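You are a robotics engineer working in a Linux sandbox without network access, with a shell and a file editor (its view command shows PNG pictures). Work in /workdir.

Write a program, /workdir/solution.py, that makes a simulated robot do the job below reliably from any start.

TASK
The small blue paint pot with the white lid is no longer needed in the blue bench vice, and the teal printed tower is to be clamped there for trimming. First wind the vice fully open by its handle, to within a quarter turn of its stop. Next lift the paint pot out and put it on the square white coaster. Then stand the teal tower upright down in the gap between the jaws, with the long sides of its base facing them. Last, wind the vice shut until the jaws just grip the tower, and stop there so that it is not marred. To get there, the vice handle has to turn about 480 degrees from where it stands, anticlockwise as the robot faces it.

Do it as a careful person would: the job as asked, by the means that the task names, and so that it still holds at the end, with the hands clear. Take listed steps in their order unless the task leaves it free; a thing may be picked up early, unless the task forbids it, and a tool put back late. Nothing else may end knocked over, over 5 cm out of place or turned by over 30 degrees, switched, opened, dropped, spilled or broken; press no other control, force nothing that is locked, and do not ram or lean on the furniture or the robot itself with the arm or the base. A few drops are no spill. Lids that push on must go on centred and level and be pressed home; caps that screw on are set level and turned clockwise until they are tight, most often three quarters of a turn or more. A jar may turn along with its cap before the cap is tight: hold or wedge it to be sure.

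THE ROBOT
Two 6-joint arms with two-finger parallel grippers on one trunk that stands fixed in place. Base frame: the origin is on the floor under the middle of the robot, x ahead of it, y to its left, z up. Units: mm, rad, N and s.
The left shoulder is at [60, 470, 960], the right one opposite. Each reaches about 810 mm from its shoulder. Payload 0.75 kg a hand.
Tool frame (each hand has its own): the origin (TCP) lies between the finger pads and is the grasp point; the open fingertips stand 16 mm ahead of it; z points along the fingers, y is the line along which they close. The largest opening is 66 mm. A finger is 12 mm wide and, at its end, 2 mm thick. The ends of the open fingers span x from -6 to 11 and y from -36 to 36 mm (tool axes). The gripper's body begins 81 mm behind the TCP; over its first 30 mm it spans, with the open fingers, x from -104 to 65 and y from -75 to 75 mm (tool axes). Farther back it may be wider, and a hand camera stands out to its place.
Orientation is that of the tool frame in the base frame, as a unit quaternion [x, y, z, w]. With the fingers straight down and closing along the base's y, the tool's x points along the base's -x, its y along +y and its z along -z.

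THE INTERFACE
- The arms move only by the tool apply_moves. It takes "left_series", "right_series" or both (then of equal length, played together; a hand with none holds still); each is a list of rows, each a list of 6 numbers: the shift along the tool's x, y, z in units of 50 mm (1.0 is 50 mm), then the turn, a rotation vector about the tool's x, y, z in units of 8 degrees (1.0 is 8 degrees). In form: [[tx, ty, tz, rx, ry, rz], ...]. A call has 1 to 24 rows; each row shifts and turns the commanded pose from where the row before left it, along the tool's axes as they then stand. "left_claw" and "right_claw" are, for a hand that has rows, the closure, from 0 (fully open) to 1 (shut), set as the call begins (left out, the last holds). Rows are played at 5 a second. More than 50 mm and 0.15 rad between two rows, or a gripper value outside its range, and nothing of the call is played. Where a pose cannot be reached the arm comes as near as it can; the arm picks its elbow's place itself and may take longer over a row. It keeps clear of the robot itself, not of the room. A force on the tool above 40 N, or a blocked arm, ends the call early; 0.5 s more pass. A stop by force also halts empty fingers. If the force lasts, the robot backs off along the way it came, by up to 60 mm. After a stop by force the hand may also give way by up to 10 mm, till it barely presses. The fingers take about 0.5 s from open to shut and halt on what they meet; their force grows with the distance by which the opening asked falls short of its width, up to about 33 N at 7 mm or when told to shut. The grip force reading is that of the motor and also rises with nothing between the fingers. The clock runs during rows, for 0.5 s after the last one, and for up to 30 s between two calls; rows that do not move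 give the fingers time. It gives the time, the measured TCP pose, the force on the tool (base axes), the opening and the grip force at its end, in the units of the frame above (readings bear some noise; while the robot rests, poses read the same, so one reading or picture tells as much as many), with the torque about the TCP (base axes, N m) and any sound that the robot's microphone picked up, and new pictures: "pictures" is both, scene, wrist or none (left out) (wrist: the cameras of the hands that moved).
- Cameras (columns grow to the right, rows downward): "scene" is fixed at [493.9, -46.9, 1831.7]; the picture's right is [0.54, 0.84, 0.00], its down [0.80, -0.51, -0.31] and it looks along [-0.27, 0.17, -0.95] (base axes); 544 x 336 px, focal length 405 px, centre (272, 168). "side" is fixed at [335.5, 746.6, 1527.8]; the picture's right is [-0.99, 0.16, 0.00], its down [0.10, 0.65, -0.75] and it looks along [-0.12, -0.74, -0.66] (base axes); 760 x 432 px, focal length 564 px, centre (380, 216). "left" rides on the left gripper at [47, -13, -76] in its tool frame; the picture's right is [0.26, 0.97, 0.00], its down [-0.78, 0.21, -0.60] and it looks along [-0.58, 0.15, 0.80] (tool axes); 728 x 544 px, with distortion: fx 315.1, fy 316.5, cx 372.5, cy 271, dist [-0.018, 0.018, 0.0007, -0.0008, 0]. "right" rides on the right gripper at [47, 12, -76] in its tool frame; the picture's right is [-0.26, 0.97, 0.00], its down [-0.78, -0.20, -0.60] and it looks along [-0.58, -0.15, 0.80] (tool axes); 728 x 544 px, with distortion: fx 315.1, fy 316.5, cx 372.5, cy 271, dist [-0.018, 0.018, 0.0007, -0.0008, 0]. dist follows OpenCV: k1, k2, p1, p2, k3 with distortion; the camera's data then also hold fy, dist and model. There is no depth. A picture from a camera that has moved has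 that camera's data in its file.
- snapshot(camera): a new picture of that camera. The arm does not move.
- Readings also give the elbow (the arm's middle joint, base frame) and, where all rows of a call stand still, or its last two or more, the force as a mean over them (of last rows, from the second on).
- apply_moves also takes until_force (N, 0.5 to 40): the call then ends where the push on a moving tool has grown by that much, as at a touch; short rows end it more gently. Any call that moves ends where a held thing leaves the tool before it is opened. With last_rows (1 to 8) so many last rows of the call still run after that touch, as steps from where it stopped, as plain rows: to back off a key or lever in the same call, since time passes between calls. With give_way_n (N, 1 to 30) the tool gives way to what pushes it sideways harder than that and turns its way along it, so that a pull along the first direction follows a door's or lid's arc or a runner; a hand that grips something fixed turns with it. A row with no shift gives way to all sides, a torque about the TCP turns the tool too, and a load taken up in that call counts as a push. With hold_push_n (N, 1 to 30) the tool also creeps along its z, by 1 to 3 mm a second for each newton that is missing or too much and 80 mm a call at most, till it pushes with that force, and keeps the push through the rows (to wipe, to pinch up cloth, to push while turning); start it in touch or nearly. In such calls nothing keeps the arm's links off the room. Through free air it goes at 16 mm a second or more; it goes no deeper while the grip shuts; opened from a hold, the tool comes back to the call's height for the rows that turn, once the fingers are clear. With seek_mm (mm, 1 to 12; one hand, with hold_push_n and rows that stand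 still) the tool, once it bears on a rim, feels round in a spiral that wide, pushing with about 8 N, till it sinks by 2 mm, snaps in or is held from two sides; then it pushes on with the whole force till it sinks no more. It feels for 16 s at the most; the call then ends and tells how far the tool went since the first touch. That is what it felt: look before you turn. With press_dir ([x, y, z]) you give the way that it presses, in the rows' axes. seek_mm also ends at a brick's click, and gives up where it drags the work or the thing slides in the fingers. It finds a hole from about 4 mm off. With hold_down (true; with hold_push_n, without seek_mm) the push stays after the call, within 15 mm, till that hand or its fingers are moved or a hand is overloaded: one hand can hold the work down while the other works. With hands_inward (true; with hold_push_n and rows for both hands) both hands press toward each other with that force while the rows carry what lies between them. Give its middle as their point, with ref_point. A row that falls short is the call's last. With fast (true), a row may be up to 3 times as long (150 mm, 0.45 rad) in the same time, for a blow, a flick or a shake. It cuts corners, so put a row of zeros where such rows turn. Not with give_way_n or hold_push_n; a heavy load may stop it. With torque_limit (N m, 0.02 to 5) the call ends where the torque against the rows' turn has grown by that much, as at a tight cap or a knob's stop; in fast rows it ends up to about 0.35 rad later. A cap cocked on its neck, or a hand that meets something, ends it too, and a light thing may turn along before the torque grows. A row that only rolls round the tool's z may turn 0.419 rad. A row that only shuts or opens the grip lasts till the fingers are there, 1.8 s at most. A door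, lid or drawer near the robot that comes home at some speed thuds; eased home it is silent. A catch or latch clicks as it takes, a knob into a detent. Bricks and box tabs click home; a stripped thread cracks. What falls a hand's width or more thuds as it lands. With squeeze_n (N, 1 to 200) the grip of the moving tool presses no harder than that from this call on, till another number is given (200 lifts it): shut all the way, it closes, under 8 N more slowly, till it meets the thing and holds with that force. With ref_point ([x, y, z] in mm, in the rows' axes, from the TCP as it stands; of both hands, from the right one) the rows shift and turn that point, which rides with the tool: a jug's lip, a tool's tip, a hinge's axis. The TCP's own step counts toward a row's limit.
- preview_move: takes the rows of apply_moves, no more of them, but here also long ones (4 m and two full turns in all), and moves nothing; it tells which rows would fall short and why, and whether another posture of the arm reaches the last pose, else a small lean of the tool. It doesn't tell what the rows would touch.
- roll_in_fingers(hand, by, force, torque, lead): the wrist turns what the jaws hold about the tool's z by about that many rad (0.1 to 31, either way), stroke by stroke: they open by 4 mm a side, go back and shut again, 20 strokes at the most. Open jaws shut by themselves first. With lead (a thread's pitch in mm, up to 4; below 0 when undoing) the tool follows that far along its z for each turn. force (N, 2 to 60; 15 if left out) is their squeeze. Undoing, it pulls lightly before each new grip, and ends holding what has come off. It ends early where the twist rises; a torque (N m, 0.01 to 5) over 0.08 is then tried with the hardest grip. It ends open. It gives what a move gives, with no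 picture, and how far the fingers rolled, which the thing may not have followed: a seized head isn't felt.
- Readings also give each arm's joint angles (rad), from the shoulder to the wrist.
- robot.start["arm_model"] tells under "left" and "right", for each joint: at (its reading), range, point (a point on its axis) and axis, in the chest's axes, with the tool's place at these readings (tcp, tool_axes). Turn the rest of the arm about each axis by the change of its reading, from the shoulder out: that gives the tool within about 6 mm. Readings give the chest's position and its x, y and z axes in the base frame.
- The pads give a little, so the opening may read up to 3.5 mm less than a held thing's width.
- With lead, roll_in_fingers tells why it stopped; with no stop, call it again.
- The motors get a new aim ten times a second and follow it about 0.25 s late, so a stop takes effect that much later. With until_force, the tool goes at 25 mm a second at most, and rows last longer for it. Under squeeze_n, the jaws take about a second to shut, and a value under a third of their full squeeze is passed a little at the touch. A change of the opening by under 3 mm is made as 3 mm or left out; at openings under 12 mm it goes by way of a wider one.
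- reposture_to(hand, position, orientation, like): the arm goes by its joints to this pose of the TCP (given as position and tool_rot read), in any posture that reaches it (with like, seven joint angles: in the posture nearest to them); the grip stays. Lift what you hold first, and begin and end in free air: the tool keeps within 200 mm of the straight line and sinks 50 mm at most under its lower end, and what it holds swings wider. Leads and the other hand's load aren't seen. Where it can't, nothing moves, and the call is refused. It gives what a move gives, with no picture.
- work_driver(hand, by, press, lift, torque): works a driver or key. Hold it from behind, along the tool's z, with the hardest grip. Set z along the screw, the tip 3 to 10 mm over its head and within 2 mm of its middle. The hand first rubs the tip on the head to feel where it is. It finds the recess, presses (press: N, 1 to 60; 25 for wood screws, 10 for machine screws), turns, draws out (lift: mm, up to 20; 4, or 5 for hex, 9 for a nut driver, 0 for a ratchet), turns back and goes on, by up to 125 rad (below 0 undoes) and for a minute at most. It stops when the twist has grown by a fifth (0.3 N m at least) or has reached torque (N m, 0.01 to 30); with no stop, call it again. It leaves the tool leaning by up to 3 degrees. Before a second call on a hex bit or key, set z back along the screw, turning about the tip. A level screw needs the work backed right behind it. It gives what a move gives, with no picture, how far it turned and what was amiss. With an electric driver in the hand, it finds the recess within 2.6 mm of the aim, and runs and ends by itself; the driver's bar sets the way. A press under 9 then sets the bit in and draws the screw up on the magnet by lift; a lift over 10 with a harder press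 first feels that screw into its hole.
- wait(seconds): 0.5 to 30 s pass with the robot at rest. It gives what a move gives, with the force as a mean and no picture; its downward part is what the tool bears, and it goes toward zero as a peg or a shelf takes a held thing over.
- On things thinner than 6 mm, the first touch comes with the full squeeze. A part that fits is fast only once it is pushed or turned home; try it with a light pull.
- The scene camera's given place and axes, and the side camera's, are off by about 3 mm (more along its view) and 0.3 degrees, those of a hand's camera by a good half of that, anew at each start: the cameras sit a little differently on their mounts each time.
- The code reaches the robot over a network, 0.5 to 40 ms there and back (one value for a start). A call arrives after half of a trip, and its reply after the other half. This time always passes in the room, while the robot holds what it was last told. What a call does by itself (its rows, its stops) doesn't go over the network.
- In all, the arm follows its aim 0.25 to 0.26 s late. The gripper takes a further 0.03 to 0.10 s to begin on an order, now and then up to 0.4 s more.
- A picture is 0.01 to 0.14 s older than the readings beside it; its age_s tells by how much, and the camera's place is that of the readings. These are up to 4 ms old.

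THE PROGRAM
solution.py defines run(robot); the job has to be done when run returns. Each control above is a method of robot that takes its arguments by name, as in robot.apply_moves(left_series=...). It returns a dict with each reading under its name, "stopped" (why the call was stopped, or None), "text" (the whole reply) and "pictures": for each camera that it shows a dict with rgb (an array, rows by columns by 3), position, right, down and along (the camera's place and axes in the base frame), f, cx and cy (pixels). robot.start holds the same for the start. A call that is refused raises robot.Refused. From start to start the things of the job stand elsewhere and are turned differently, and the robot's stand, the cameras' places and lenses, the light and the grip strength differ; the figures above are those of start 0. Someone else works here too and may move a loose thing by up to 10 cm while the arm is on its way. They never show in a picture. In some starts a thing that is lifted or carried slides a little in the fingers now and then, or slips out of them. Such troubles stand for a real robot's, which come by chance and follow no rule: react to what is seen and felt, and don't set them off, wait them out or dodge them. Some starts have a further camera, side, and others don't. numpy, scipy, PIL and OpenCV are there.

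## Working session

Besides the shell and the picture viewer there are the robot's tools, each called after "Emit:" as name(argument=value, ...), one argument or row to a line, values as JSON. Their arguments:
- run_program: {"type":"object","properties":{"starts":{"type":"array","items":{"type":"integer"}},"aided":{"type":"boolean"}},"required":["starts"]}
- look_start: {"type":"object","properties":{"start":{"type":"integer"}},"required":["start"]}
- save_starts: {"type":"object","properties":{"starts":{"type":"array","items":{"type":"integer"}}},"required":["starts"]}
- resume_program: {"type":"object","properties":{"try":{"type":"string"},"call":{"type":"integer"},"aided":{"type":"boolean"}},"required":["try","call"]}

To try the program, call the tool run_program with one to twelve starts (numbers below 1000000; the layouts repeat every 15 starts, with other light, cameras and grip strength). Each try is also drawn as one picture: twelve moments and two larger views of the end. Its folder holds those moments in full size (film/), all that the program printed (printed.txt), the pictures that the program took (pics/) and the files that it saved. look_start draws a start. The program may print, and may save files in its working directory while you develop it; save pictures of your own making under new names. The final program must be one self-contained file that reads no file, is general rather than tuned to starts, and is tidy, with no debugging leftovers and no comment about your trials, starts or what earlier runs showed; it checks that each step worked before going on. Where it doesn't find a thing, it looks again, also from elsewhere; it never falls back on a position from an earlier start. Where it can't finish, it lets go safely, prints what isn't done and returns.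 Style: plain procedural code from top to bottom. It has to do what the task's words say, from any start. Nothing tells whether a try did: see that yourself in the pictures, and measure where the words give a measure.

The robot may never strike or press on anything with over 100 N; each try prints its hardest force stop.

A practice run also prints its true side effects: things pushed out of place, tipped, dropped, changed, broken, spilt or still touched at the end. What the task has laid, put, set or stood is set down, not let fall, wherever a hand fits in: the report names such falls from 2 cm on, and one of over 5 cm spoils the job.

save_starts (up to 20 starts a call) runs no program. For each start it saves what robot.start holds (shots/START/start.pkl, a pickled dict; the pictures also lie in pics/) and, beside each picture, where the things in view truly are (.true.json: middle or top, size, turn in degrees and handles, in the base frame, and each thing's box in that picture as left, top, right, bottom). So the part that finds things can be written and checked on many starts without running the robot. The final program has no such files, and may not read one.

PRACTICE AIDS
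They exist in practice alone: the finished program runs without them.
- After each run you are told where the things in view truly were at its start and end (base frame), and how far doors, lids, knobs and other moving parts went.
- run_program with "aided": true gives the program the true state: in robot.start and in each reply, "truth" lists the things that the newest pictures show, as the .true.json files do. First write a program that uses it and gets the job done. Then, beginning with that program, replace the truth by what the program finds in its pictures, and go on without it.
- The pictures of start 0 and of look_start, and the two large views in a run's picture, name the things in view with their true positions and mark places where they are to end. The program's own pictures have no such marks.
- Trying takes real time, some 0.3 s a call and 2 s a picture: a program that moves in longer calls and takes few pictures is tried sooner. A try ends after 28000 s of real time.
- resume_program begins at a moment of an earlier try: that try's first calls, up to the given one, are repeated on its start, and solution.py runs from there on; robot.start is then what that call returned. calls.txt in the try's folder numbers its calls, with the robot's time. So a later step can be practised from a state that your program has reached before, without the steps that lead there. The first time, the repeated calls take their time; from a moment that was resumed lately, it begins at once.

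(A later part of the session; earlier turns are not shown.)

```bash
cd /workdir && ls && wc -l src/*.py && cat src/a_shapes.py
```

```text
all.txt
bak
build.py
crops.py
dev
kin.py
mont.py
pics
runs
sheet.py
shots
sm.py
solution.py
src
start0
truth.py
v
  178 src/a_shapes.py
  349 src/b_vision.py
  231 src/c_arms.py
  150 src/d_plans.py
  192 src/e_looking.py
   89 src/f_crank.py
  177 src/g_carry.py
  113 src/h_job.py
 1479 total
"""Open the bench vice, put the paint pot on the coaster and clamp the tower in the vice.

Poses are 4 x 4 matrices in mm; angles are in degrees. Unless a name says otherwise, poses are in
the bench frame: its origin lies on the bench top under the middle of the fixed jaw's face, x runs
along the spindle away from the handle, and z is up. Things are found by fitting their shapes to
the pictures, and each sight of the vice also corrects the readings of the arm that took it.
"""
import itertools

import cv2
import numpy as np
from scipy.spatial import ConvexHull, cKDTree
from scipy.spatial.transform import Rotation

HANDS = ("left", "right")
TO_OPEN = 480.0         # turn of the handle from where it stands to its stop
OPEN_GAP = 42.0         # between the jaws at the stop
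FEED = 6.0 / 360        # travel of the jaw for a degree of the handle
SPINDLE_Z, GAP_FLOOR, JAW_TOP = 58.0, 68.0, 114.5
CRANK_ARM, KNOB_X = 60.0, -167.0
POT_RADIUS, POT_HALF = 20.0, 31.7
TOWER_BASE, TOWER_THICK, TOWER_HALF = 22.0, 13.6, 39.0
COASTER_TOP = 6.0
OPEN_ENOUGH = 30.0      # the handle is left this far short of its stop
TOUCHING = (OPEN_GAP - TOWER_THICK) / FEED


# ---------------------------------------------------------------- geometry

def frame(shift=(0, 0, 0), turn=(0, 0, 0)):
    pose = np.eye(4)
    pose[:3, :3] = cv2.Rodrigues(np.radians(np.array(turn, float)))[0]
    pose[:3, 3] = shift
    return pose


def inverse(pose):
    return np.linalg.inv(pose)


def carry(pose, points):
    return points @ np.swapaxes(pose[..., :3, :3], -1, -2) + pose[..., None, :3, 3]


def nudged(pose, change):
    """The pose shifted and turned about its own origin, along the outer axes."""
    moved = frame(turn=change[3:6]) @ pose
    moved[:3, 3] = pose[:3, 3] + change[:3]
    return moved


def shifted(pose, shift):
    return frame(shift) @ pose


def difference(pose, origin):
    """The change for which nudged(origin, change) is the pose."""
    turn = Rotation.from_matrix(pose[:3, :3] @ origin[:3, :3].T).as_rotvec(degrees=True)
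    return np.r_[pose[:3, 3] - origin[:3, 3], turn]


def has_moved(pose, before, shift, turn):
    change = difference(pose, before)
    return np.linalg.norm(change[:3]) > shift or np.linalg.norm(change[3:]) > turn


def slopes(function, x, step=0.01):
    value = function(x)
    return value, np.array([(function(x + d) - value) / step for d in np.eye(len(x)) * step]).T


def lean_of(pose):
    return np.degrees(np.arccos(np.clip(pose[2, 2], -1, 1)))


# ---------------------------------------------------------------- shapes

def block(x0, x1, half, z0, z1, bevel=0.0):
    middle = np.array([(x0 + x1) / 2, 0, (z0 + z1) / 2])
    size = np.array([(x1 - x0) / 2, half, (z1 - z0) / 2])
    signs = np.array(list(itertools.product((-1, 1), repeat=3)))
    return np.unique(np.vstack([middle + signs * (size - bevel * (1 - e)) for e in np.eye(3)]), axis=0)


def lathe(profile, axis=2, at=(0, 0, 0), sides=24):
    a = np.arange(sides) * 2 * np.pi / sides
    rings = [np.c_[r * np.cos(a), r * np.sin(a), np.full(sides, h)] for r, h in profile]
    return np.roll(np.vstack(rings), axis - 2, axis=1) + at


def rounded(x0, x1, half, radius, levels):
    corners = [(x1 - radius, half - radius), (x0 + radius, half - radius),
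               (x0 + radius, radius - half), (x1 - radius, radius - half)]
    return np.array([(x + (radius - inset) * np.cos(a), y + (radius - inset) * np.sin(a), z)
                     for inset, z in levels for quarter, (x, y) in enumerate(corners)
                     for a in (quarter + np.linspace(0, 1, 5)) * np.pi / 2])


def solid(colour, corners, step=2.5):
    """A convex part: its faces, and points along its edges with the two faces that meet there."""
    hull = ConvexHull(corners)
    normals, rows = hull.equations[:, :3], []
    for i, neighbours in enumerate(hull.neighbors):
        for k, j in enumerate(neighbours):
            if j > i and normals[i] @ normals[j] < 0.9995:
                a, b = corners[np.delete(hull.simplices[i], k)]
                length = np.linalg.norm(b - a)
                count = max(1, round(length / step))
                rows += [np.r_[a + (b - a) * (m + 0.5) / count, (b - a) / length, normals[i], normals[j],
                               length / count] for m in range(count)]
    rows = np.array(rows)
    return dict(colour=colour, corners=corners, faces=np.unique(hull.equations.round(4), axis=0),
                at=rows[:, :3], along=rows[:, 3:6], one=rows[:, 6:9], other=rows[:, 9:12], length=rows[:, 12],
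                sharp=(rows[:, 6:9] * rows[:, 9:12]).sum(1) < 0.8)


SHAPES = {
    "vice": [solid("blue", block(3.7, 32.3, 49.8, 69, JAW_TOP, 5.2)),
             solid("blue", block(4.2, 114.2, 31.6, 15.6, 69.7, 7)),
             solid("blue", rounded(-35, 103.3, 54.5, 25, [(0, 0), (0, 11), (5, 16.2)])),
             solid("steel", block(0.2, 3.6, 49.8, 70, JAW_TOP)),
             solid("steel", block(42, 104.3, 25, 70, 82.5)),
             solid("steel", block(-27.5, -4, 78.2, 0, 2)),
             solid("steel", block(72, 95.5, 78.2, 0, 2))],
    "jaw": [solid("blue", block(-71, -45.3, 49.8, 69, JAW_TOP, 5.2)),
            solid("blue", block(-76, -46, 30, 25, 69.8, 5.2)),
            solid("steel", block(-45.3, -OPEN_GAP, 49.8, 70, JAW_TOP)),
            solid("steel", block(-55, 20, 16.4, 38.4, GAP_FLOOR))],
    "crank": [solid("steel", lathe([(10, -156.3), (10, -70)], 0)),
              solid("steel", lathe([(5, -CRANK_ARM), (5, CRANK_ARM)], 1, (-146.2, 0, 0), 16)),
              solid("steel", lathe([(8 * np.sin(a), CRANK_ARM + 8 * np.cos(a)) for a in np.linspace(0.15, 3, 9)],
                                   1, (-146.2, 0, 0), 16)),
              solid("black", lathe([(8.9, -191.7), (8.9, -142)], 0, (0, -CRANK_ARM, 0)))],
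    "pot": [solid("paint", lathe([(17.6, -POT_HALF), (19.9, -28.8), (19.9, 9)])),
            solid("white", lathe([(19.9, 9), (19.9, 14.4), (17.2, 18.8)])),
            solid("white", lathe([(19.7, 18.8), (19.7, POT_HALF)]))],
    "tower": [solid("teal", block(-6, 6, 21, -37, 38.6)),
              solid("teal", block(-TOWER_BASE / 2, TOWER_BASE / 2, 25, -TOWER_HALF, -37))],
    "coaster": [solid("white", rounded(-47.5, 47.5, 47.5, 10, [(0, -COASTER_TOP), (0, 0)]))],
}
VICE = ("vice", "jaw", "crank")

# Sections of a finger: z, then its spans in x and, from the face of its tip, in y (tool axes).
FINGER = [(16, (-6, 11), (0, 3)), (-20, (-16, 23), (3, 22)), (-50, (-27, 35), (7, 28)), (-80, (-26, 26), (7, 28))]
# Spans in x, y and z of the gripper's rail, its two camera mounts and the wrist.
BODY = [((-38, 38), (-76, 76), (-105, -80)), ((-108, -38), (-27, 27), (-138, -94)),
        ((38, 65), (-30, 30), (-111, -80)), ((-38, 38), (-38, 38), (-230, -105))]


def finger_points(opening, levels):
    table = np.array([(z, *xs, *ys) for z, xs, ys in FINGER[::-1]], float)
    x0, x1, y0, y1 = [np.interp(levels, table[:, 0], table[:, k]) for k in range(1, 5)]
    return np.vstack([np.c_[x, y + opening / 2, levels] for x in (x0, (x0 + x1) / 2, x1) for y in (y0, y1)])


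def hand_points(opening):
    finger = finger_points(opening, np.arange(16, -81, -8.0))
    body = [list(itertools.product(*[np.linspace(a, b, 2 + (b - a) // 30) for a, b in box])) for box in BODY]
    return np.vstack([finger, finger * [1, -1, 1]] + body)


def vice_poses(wound):
    """Poses of the vice's parts with the handle wound in so far from its open stop."""
    return {"vice": np.eye(4), "jaw": frame((wound * FEED, 0, 0)),
            "crank": frame((wound * FEED, 0, SPINDLE_Z), (wound, 0, 0))}


def knob_at(wound):
    return (vice_poses(wound)["crank"] @ [KNOB_X, -CRANK_ARM, 0, 1])[:3]


def distance_to(name, pose, points):
    local = (points - pose[:3, 3]) @ pose[:3, :3]
    gaps = []
    for part in SHAPES[name]:
        outside = np.maximum(part["corners"].min(0) - local, local - part["corners"].max(0))
        gaps.append(np.linalg.norm(np.maximum(outside, 0), axis=-1) + np.minimum(outside.max(-1), 0))
    return np.min(gaps, axis=0)
```

```bash
cd /workdir && cat src/b_vision.py
```

```text
# ---------------------------------------------------------------- pictures

PLAIN = 0.6


def ramp(value, low, high):
    return np.clip((value - low) / (high - low), 0, 1)


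def make_view(picture):
    """An undistorted picture with its lens, its camera's given pose and a map for each colour."""
    lens = np.array([[picture["f"], 0, picture["cx"]], [0, picture.get("fy", picture["f"]), picture["cy"]], [0, 0, 1.0]])
    rgb = np.ascontiguousarray(picture["rgb"], np.uint8)
    hidden = np.zeros(rgb.shape[:2], np.uint8)
    if "dist" in picture:
        rgb = cv2.undistort(rgb, lens, np.array(picture["dist"], float))
        hidden = 1 - cv2.undistort(hidden + 1, lens, np.array(picture["dist"], float))
    lens[:2, 2] -= 0.5
    given = frame(picture["position"])
    given[:3, :3] = Rotation.from_matrix(np.c_[picture["right"], picture["down"], picture["along"]]).as_matrix()
    smooth = cv2.GaussianBlur(rgb.astype(np.float32) / 255, (0, 0), 0.7)
    hue, saturation, value = cv2.split(cv2.cvtColor(smooth, cv2.COLOR_RGB2HSV))
    lit = ramp(value * saturation, 0.02, 0.06)
    blue = ramp(abs(hue - 230), 38, 24) * lit
    wood = (abs(hue - 32) < 14) & (saturation > 0.25) & (value > 0.4)
    wood_saturation, wood_value = [np.median(m[wood]) if wood.sum() > 500 else usual
                                   for m, usual in ((saturation, 0.5), (value, 0.8))]
    colours = {"blue": blue * ramp(saturation, 0.12, 0.38),
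               "paint": blue * ramp(saturation, 0.58, 0.72) * ramp(value, 0.2, 0.35),
               "teal": ramp(abs(hue - 175), 35, 20) * lit * ramp(saturation, 0.15, 0.45),
               "white": ramp(saturation / wood_saturation, 0.65, 0.35) * ramp(value / wood_value, 0.55, 0.75)}
    return dict(lens=lens, given=given, rgb=rgb, tone=np.sqrt(smooth), colours=colours, hidden=hidden,
                dark=(value < 0.36) & (value * saturation < np.where(abs(hue - 205) < 45, 0.3 * value, 0.11)))


def hide_fingers(view, hands):
    """Mark what the fingers hide; each hand is given by its pose in the camera's frame and its opening."""
    for (tool, opening), side, levels in itertools.product(hands, (-1, 1), ([16, -20], [-20, -50, -70])):
        points = carry(tool, finger_points(opening, np.array(levels, float)) * [1, side, 1])
        points[:, 2] = np.maximum(points[:, 2], 5)
        cv2.fillConvexPoly(view["hidden"], cv2.convexHull(project(view, points).astype(np.int32)), 1)
    near = cv2.dilate(view["hidden"], np.ones((25, 25), np.uint8))
    view["hidden"] = cv2.dilate(near & view["dark"], np.ones((5, 5), np.uint8))


def project(view, points):
    return points[:, :2] / points[:, 2:] * np.diag(view["lens"])[:2] + view["lens"][:2, 2]


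def rays_at(view, pixels):
    return np.c_[(pixels - view["lens"][:2, 2]) / np.diag(view["lens"])[:2], np.ones(len(pixels))]


def pick(image, pixels):
    pixels = pixels.astype(np.float32)
    return cv2.remap(image, pixels[..., 0], pixels[..., 1], cv2.INTER_LINEAR, borderMode=cv2.BORDER_REPLICATE)


def depths(part, pose, rays):
    """How deep each of the camera's rays goes before it meets the part."""
    normals = part["faces"][:, :3] @ pose[:3, :3].T
    towards = rays @ normals.T
    crossing = (normals @ pose[:3, 3] - part["faces"][:, 3]) / np.where(abs(towards) < 1e-9, 1e-9, towards)
    enter = np.where(towards < 0, crossing, -np.inf).max(1)
    leave = np.where(towards >= 0, crossing, np.inf).min(1)
    return np.where((enter < leave) & (leave > 0), enter, np.inf)


def visible_edges(view, poses, names):
    """Points on the edges of the named things that no thing hides; poses are in the camera's frame."""
    columns = []
    for name in names:
        pose = poses[name]
        for part in SHAPES[name]:
            sight = part["at"] + pose[:3, 3] @ pose[:3, :3]
            one, other = [(sight * part[face]).sum(1) < 0 for face in ("one", "other")]
            points = carry(pose, part["at"])
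            k = np.flatnonzero(((one != other) | (one & part["sharp"])) & (points[:, 2] > 20))
            pixels = project(view, points[k])
            along = project(view, points[k] + part["along"][k] @ pose[:3, :3].T) - pixels
            outward = project(view, points[k] + 0.1 * (part["one"] + part["other"])[k] @ pose[:3, :3].T) - pixels
            scale = np.linalg.norm(along, axis=1) + 1e-9
            normal = np.c_[-along[:, 1], along[:, 0]] / scale[:, None]
            columns.append(dict(name=np.full(len(k), name), colour=np.full(len(k), part["colour"]), at=part["at"][k],
                                pixel=pixels, depth=points[k, 2], rim=(one != other)[k],
                                normal=normal * np.where((normal * outward).sum(1) < 0, -1, 1)[:, None],
                                weight=np.minimum(scale * part["length"][k] / 3, 1.5)))
    edges = {key: np.concatenate([c[key] for c in columns]) for key in columns[0]}
    parts = [(part, pose) for name, pose in poses.items() for part in SHAPES[name]]
    rays = rays_at(view, edges["pixel"])
    keep = np.min([depths(part, pose, rays) for part, pose in parts], axis=0) > edges["depth"] - 0.7
    keep &= ((edges["pixel"] > 4) & (edges["pixel"] < np.array(view["hidden"].shape[::-1]) - 5)).all(1)
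    keep[keep] = view["hidden"][tuple(edges["pixel"][keep, ::-1].astype(int).T)] == 0
    edges = {key: value[keep] for key, value in edges.items()}
    rays = rays_at(view, edges["pixel"] + 2.5 * edges["normal"])
    behind = np.array([depths(part, pose, rays) for part, pose in parts])
    colours = np.array([part["colour"] for part, _ in parts])
    edges["beyond"] = np.where(np.isinf(behind.min(0)), "", colours[behind.argmin(0)])
    return edges


def match_edges(view, edges, reach):
    """For each edge point, how far along its normal the picture has such an edge, and how clearly."""
    if len(edges["at"]) == 0:
        return np.zeros(0), np.zeros(0)
    steps = np.arange(-reach - 1, reach + 1.01, 0.5)
    pixels = edges["pixel"][:, None] + steps[:, None] * edges["normal"][:, None]
    tone = pick(view["tone"], pixels)
    contrast = np.linalg.norm(tone[:, 4:] - tone[:, :-4], axis=2) / 0.12
    contrast = 0.6 * contrast / np.sqrt(1 + contrast ** 2 / 2)
    agreed, keyed = np.zeros_like(contrast), np.zeros(len(contrast), bool)
    for key, members in (("blue", ("blue", "paint")), ("paint", ("paint",)), ("teal", ("teal",)), ("white", ("white",))):
        sign = (np.isin(edges["colour"], members) * 1.0 - np.isin(edges["beyond"], members)) * edges["rim"]
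        if sign.any():
            colour = pick(view["colours"][key], pixels)
            agreed = np.maximum(agreed, (colour[:, :-4] - colour[:, 4:]) * sign[:, None] / 0.25)
            keyed |= sign != 0
    plain = np.where(edges["name"] == "pot", PLAIN, 0.15)[:, None]    # the pot's label and gloss hide its colours
    score = np.where(keyed[:, None], contrast * np.minimum(plain + agreed, 1) * 1.5 + 0.05 * np.minimum(agreed, 2), contrast)
    steps = steps[2:-2]
    score = (score + 1e-6) * (pick(view["hidden"], pixels[:, 2:-2]) == 0)
    before, middle, after = score[:, :-2], score[:, 1:-1], score[:, 2:]
    peak = (middle >= before) & (middle > after) & (before > 0) & (after > 0)
    best = np.arange(len(score)), (middle * peak * np.exp(-(steps[1:-1] / reach) ** 2)).argmax(1)
    bend = np.minimum(before[best] - 2 * middle[best] + after[best], -1e-6)
    offset = steps[1:-1][best[1]] + 0.25 * (before[best] - after[best]) / bend * peak[best]
    return offset, np.clip(middle[best] - 0.08, 0, 1) * peak[best]


def support(view, poses, names):
    """How much of the things' outline is in sight, and what share of that the picture bears out."""
    edges = visible_edges(view, poses, names)
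    if len(edges["at"]) == 0:
        return 0, 0
    allowed = np.clip(0.7 * view["lens"][0, 0] / edges["depth"], 1.6, 4)
    offset, clearness = match_edges(view, edges, round(allowed.max() + 1))
    borne_out = np.minimum(clearness / 0.3, 1) * (abs(offset) < allowed)
    sides = edges["pixel"][:, None] + np.array([[-4], [4]]) * edges["normal"][:, None]
    white_on_white = (edges["colour"] == "white") & (pick(view["colours"]["white"], sides).min(1) > 0.5)
    weight = edges["weight"] * edges["rim"] * (edges["beyond"] != edges["colour"])
    weight = weight * np.where(white_on_white, np.maximum(borne_out, 0.2), 1)
    return weight.sum(), weight @ borne_out / (weight.sum() + 1e-6)


def fit(views, names, place, x, spread, reaches, expected=None):
    """Adjust x till the edges of the things at place(x, view) lie on those in the pictures.

    Returns x and the information that the pictures alone give about it.
    """
    x = np.array(x, float)
    expected = np.zeros(len(x)) if expected is None else np.array(expected, float)
    prior = inverse(spread) if np.ndim(spread) == 2 else np.diag(1.0 / np.square(spread))
    information = np.zeros_like(prior)
    for reach in reaches:
        sets = [visible_edges(view, place(x, view), names) for view in views]
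        matches = [match_edges(view, edges, reach) for view, edges in zip(views, sets)]
        weight = np.concatenate([edges["weight"] * clearness for edges, (_, clearness) in zip(sets, matches)])
        if weight.sum() < 3:
            break

        def misses(trial):
            out = []
            for view, edges, (offset, _) in zip(views, sets, matches):
                poses, points = place(trial, view), np.zeros_like(edges["at"])
                for name in names:
                    points[edges["name"] == name] = carry(poses[name], edges["at"][edges["name"] == name])
                out.append(((project(view, points) - edges["pixel"]) * edges["normal"]).sum(1) - offset)
            return np.concatenate(out)

        miss, jacobian = slopes(misses, x)
        for tightness in (0.6, 0.36, 0.24, 0.18):
            scale = max(0.6, reach * tightness)
            trust = weight / (1 + (miss / scale) ** 2) ** 2 / (10 * scale ** 2)
            information = jacobian.T @ (jacobian * trust[:, None])
            step = -np.linalg.solve(information + prior, jacobian.T @ (trust * miss) + prior @ (x - expected))
            x, miss = x + step, miss + jacobian @ step
    return x, information


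def evidence_of(view):
    """For each colour, 1 where the picture has it, -1 where it has another and 0 where it cannot tell."""
    shown = 1 - np.maximum(view["hidden"], view["dark"] * 0.7)
    evidence = {key: 2 * colour - 1 for key, colour in view["colours"].items()}
    evidence["paint"] = np.maximum(evidence["paint"], view["colours"]["white"] - 1)
    evidence["teal"] = np.maximum(evidence["teal"], -0.6)
    return {key: (value * shown).astype(np.float32) for key, value in evidence.items()}


def best_cover(view, evidence, poses, reach):
    """The shift in the picture at which the things cover most of their colours, its score and their area."""
    parts = [(part["colour"], carry(pose, part["corners"])) for name, pose in poses.items() for part in SHAPES[name]]
    if min(points[:, 2].min() for _, points in parts) < 15:
        return np.zeros(2), -np.inf, 1
    outlines = [(colour, project(view, points)) for colour, points in sorted(parts, key=lambda p: -p[1][:, 2].mean())]
    pixels = np.vstack([outline for colour, outline in outlines if colour in evidence])
    low = np.floor(np.maximum(pixels.min(0), -reach)).astype(int)
    size = np.ceil(np.minimum(pixels.max(0), np.array(view["hidden"].shape[::-1]) + reach)).astype(int) + 1 - low
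    if size.min() < 2:
        return np.zeros(2), -np.inf, 1
    keys = [key for key in evidence if any(colour == key for colour, _ in outlines)]
    labels = np.zeros(size[::-1], np.uint8)
    for colour, outline in outlines:
        hull = cv2.convexHull(np.round((outline - low) * 8).astype(np.int32))
        cv2.fillConvexPoly(labels, hull, keys.index(colour) + 1 if colour in keys else 0, shift=3)
    window = np.float32([[1, 0, reach - low[0]], [0, 1, reach - low[1]]])
    scores = sum(cv2.matchTemplate(cv2.warpAffine(evidence[key], window, tuple(map(int, size + 2 * reach))),
                                   np.float32(labels == k + 1), cv2.TM_CCORR) for k, key in enumerate(keys))
    _, score, _, place = cv2.minMaxLoc(scores)
    return np.array(place, float) - reach, score, max(1, (labels > 0).sum())


def outline_scores(view, name, pose, shifts):
    """For a thing at a pose before the camera, how well its edges follow the picture's after each of the shifts."""
    edges = visible_edges(dict(view, hidden=0 * view["hidden"]), {name: pose}, (name,))
    if len(edges["at"]) == 0:
        return np.zeros(len(shifts))
    points = np.maximum(carry(pose, edges["at"]) + shifts[:, None], [-np.inf, -np.inf, 10])
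    pixels = project(view, points.reshape(-1, 3)).reshape(len(shifts), -1, 2)
    across, along = [np.minimum(np.linalg.norm(pick(view["tone"], pixels + step) - pick(view["tone"], pixels - step), axis=2), 0.15)
                     for step in (4 * edges["normal"], 4 * edges["normal"][:, ::-1] * [1, -1])]
    weight = edges["weight"] * (pick(view["hidden"], pixels) == 0)
    return ((across - along) * weight).sum(1) / np.sqrt(weight.sum(1) + 30)


def blobs(view, colour, least):
    """Middles and areas of the picture's patches of a colour, the largest first."""
    mask = np.uint8((view["colours"][colour] > 0.5) & (view["hidden"] == 0))
    mask = cv2.morphologyEx(mask, cv2.MORPH_CLOSE, np.ones((3, 3), np.uint8))
    _, _, stats, middles = cv2.connectedComponentsWithStats(mask)
    return [(middles[k], stats[k, 4]) for k in 1 + np.argsort(-stats[1:, 4]) if stats[k, 4] >= least]


def at_height(view, camera, pixel, height):
    """Where the ray through a pixel comes down to this height; far off if it does not."""
    ray = camera[:3, :3] @ rays_at(view, np.array([pixel]))[0]
    return camera[:3, 3] + ray * max(camera[2, 3] - height, 1) / max(-ray[2], 0.02)


def place_by_colour(view, camera, evidence, poses_at, stance, pixel, reach):
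    """Stand a thing at its stance's height on the ray through a pixel and slide it onto its colours."""
    pose = stance.copy()
    pose[:3, 3] = at_height(view, camera, pixel, stance[2, 3])
    shift, score, area = best_cover(view, evidence, poses_at(inverse(camera) @ pose), reach)
    pose[:3, 3] = at_height(view, camera, pixel + shift, stance[2, 3])
    return score, score / area, pose


# ---------------------------------------------------------------- finding the vice

def vice_in(bench, wound):
    """Poses of the vice's parts in the frame in which the bench has this pose."""
    return {name: bench @ pose for name, pose in vice_poses(wound).items()}


def find_bench(view):
    """The bench frame in the base frame as a fixed camera sees it, and how well its picture bears that out."""
    middle, guesses, evidence = frame((20, 0, 60)), [], {"blue": evidence_of(view)["blue"]}
    for pixel, _ in blobs(view, "blue", 300)[:4]:
        tried = [place_by_colour(view, view["given"], evidence, lambda p: vice_in(p @ inverse(middle), TO_OPEN),
                                 frame((0, 0, height), (0, 0, yaw)), pixel, 16)
                 for height in range(760, 1081, 40) for yaw in range(-60, 61, 10)]
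        guesses += [(share, pose @ inverse(middle)) for _, share, pose in sorted(tried, key=lambda t: -t[0])[:4]]
    found = [(None, 0)]
    for _, guess in sorted(guesses, key=lambda g: -g[0])[:8]:
        def place(x, _):
            return vice_in(inverse(view["given"]) @ nudged(guess, np.r_[x[:3], 0, 0, x[3]]), TO_OPEN)

        x, _ = fit([view], VICE, place, np.zeros(4), [60, 60, 80, 10], (10, 8, 6, 4, 3, 2.5, 2, 2, 2))
        seen, share = support(view, place(x, view), ("vice", "jaw"))
        found.append((nudged(guess, np.r_[x[:3], 0, 0, x[3]]), share * min(1, seen / 60)))
    return max(found, key=lambda f: f[1])


def find_wound(views, cameras, others, about, within):
    """How far the handle is wound in, taken to lie within so many degrees of a value."""
    def poses_for(wound, view):
        camera = cameras[[v is view for v in views].index(True)]
        return {name: inverse(camera) @ pose for name, pose in {**vice_poses(wound), **others}.items()}

    def backing(wound):
        return sum(seen * (share - 0.35) for seen, share in (support(v, poses_for(wound, v), ("crank",)) for v in views))

    guess = max(np.arange(about - within, about + within + 1, 3.0), key=backing)
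    x, _ = fit(views, ("crank",), lambda x, view: poses_for(x[0], view), [guess], [5], (4, 3, 2), [guess])
    return x[0], backing(x[0])


# ---------------------------------------------------------------- finding loose things

def stances_of(name):
    """The ways a thing can come to rest, as poses with the height of its origin."""
    def stance(height, yaw, tilt):
        return frame((0, 0, height), (0, 0, yaw)) @ frame(turn=(0, tilt, 0))

    if name == "coaster":
        return [stance(COASTER_TOP, yaw, 0) for yaw in range(0, 90, 10)]
    if name == "tower":
        return ([stance(floor + TOWER_HALF, yaw, 0) for floor in (0, GAP_FLOOR) for yaw in range(0, 180, 12)]
                + [stance(8, yaw, 94.5) for yaw in range(0, 360, 15)]
                + [stance(22.5, yaw, 93.8) @ frame(turn=(0, 0, 90)) for yaw in range(0, 360, 15)]
                + [stance(JAW_TOP + 8, yaw, 90) for yaw in range(0, 360, 20)])
    return ([stance(floor + POT_HALF, 0, tilt) for floor in (3, GAP_FLOOR) for tilt in (0, 180)]
            + [stance(floor + POT_RADIUS, yaw, 90) for floor in (0, GAP_FLOOR) for yaw in range(0, 360, 20)]
            + [stance(height, yaw, tilt) for height, tilt in ((118, 25), (128, 50), (133, 72), (135, 95))
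               for yaw in range(0, 360, 30)])


def refine(views, name, guess, others, spread, reaches=(10, 7, 5, 3, 2.5)):
    """Fit a thing near a guess. Returns its pose, how much of it is in sight and the share borne out."""
    def place(x, view):
        return {key: inverse(view["camera"]) @ pose for key, pose in {**others, name: guess @ frame(x[:3], x[3:])}.items()}

    x, _ = fit(views, (name,), place, np.zeros(6), spread, reaches)
    seen, share = np.array([support(view, place(x, view), (name,)) for view in views]).T
    return guess @ frame(x[:3], x[3:]), seen.sum(), seen @ share / (seen.sum() + 1e-6)


def freedom(name, pose):
    """How far a resting thing's pose may differ from a guess, along and about its own axes."""
    if name == "pot":
        return [10, 10, 10, 12, 12, 0.01]
    up = abs(pose[2, :3])
    on_bench = pose[2, 3] < TOWER_HALF + 10
    return np.r_[12 - (9 if on_bench else 4) * up, (1.0 if on_bench else 6) + 14 * up]


def search(view, name, others):
    """Look for a thing anywhere on the bench near the vice. Returns its pose or None."""
    colour = SHAPES[name][0]["colour"]
    evidence = {key: value for key, value in evidence_of(view).items() if key in [p["colour"] for p in SHAPES[name]]}
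    guesses = []
    for pixel, area in blobs(view, colour, 25)[:12]:
        spot = at_height(view, view["camera"], pixel, 40)
        pixels_per_mm = view["lens"][0, 0] / np.linalg.norm(spot - view["camera"][:3, 3])
        if not (-160 < spot[0] < 330 and abs(spot[1]) < 440) or area < (2500 if name == "coaster" else 150) * pixels_per_mm ** 2:
            continue
        tried = [place_by_colour(view, view["camera"], evidence, lambda p: {name: p}, stance, pixel,
                                 int(4 + 22 * pixels_per_mm)) for stance in stances_of(name)]
        tried = [t for t in tried if t[2][2, 3] < 60 or distance_to("vice", np.eye(4), t[2][:3, 3]) < 50]
        guesses += [t for t in sorted(tried, key=lambda t: -t[0])[:4] if t[1] > 0.2]
    best, best_score = None, 0
    for _, _, guess in sorted(guesses, key=lambda g: -g[1])[:8]:
        pose, seen, share = refine([view], name, guess, others, freedom(name, guess))
        _, cover, area = best_cover(view, evidence, {name: inverse(view["camera"]) @ pose}, 1)
        if seen > 12 and share > 0.55 and cover > 0.25 * area and share * cover > best_score:
            best, best_score = pose, share * cover
    return best
```

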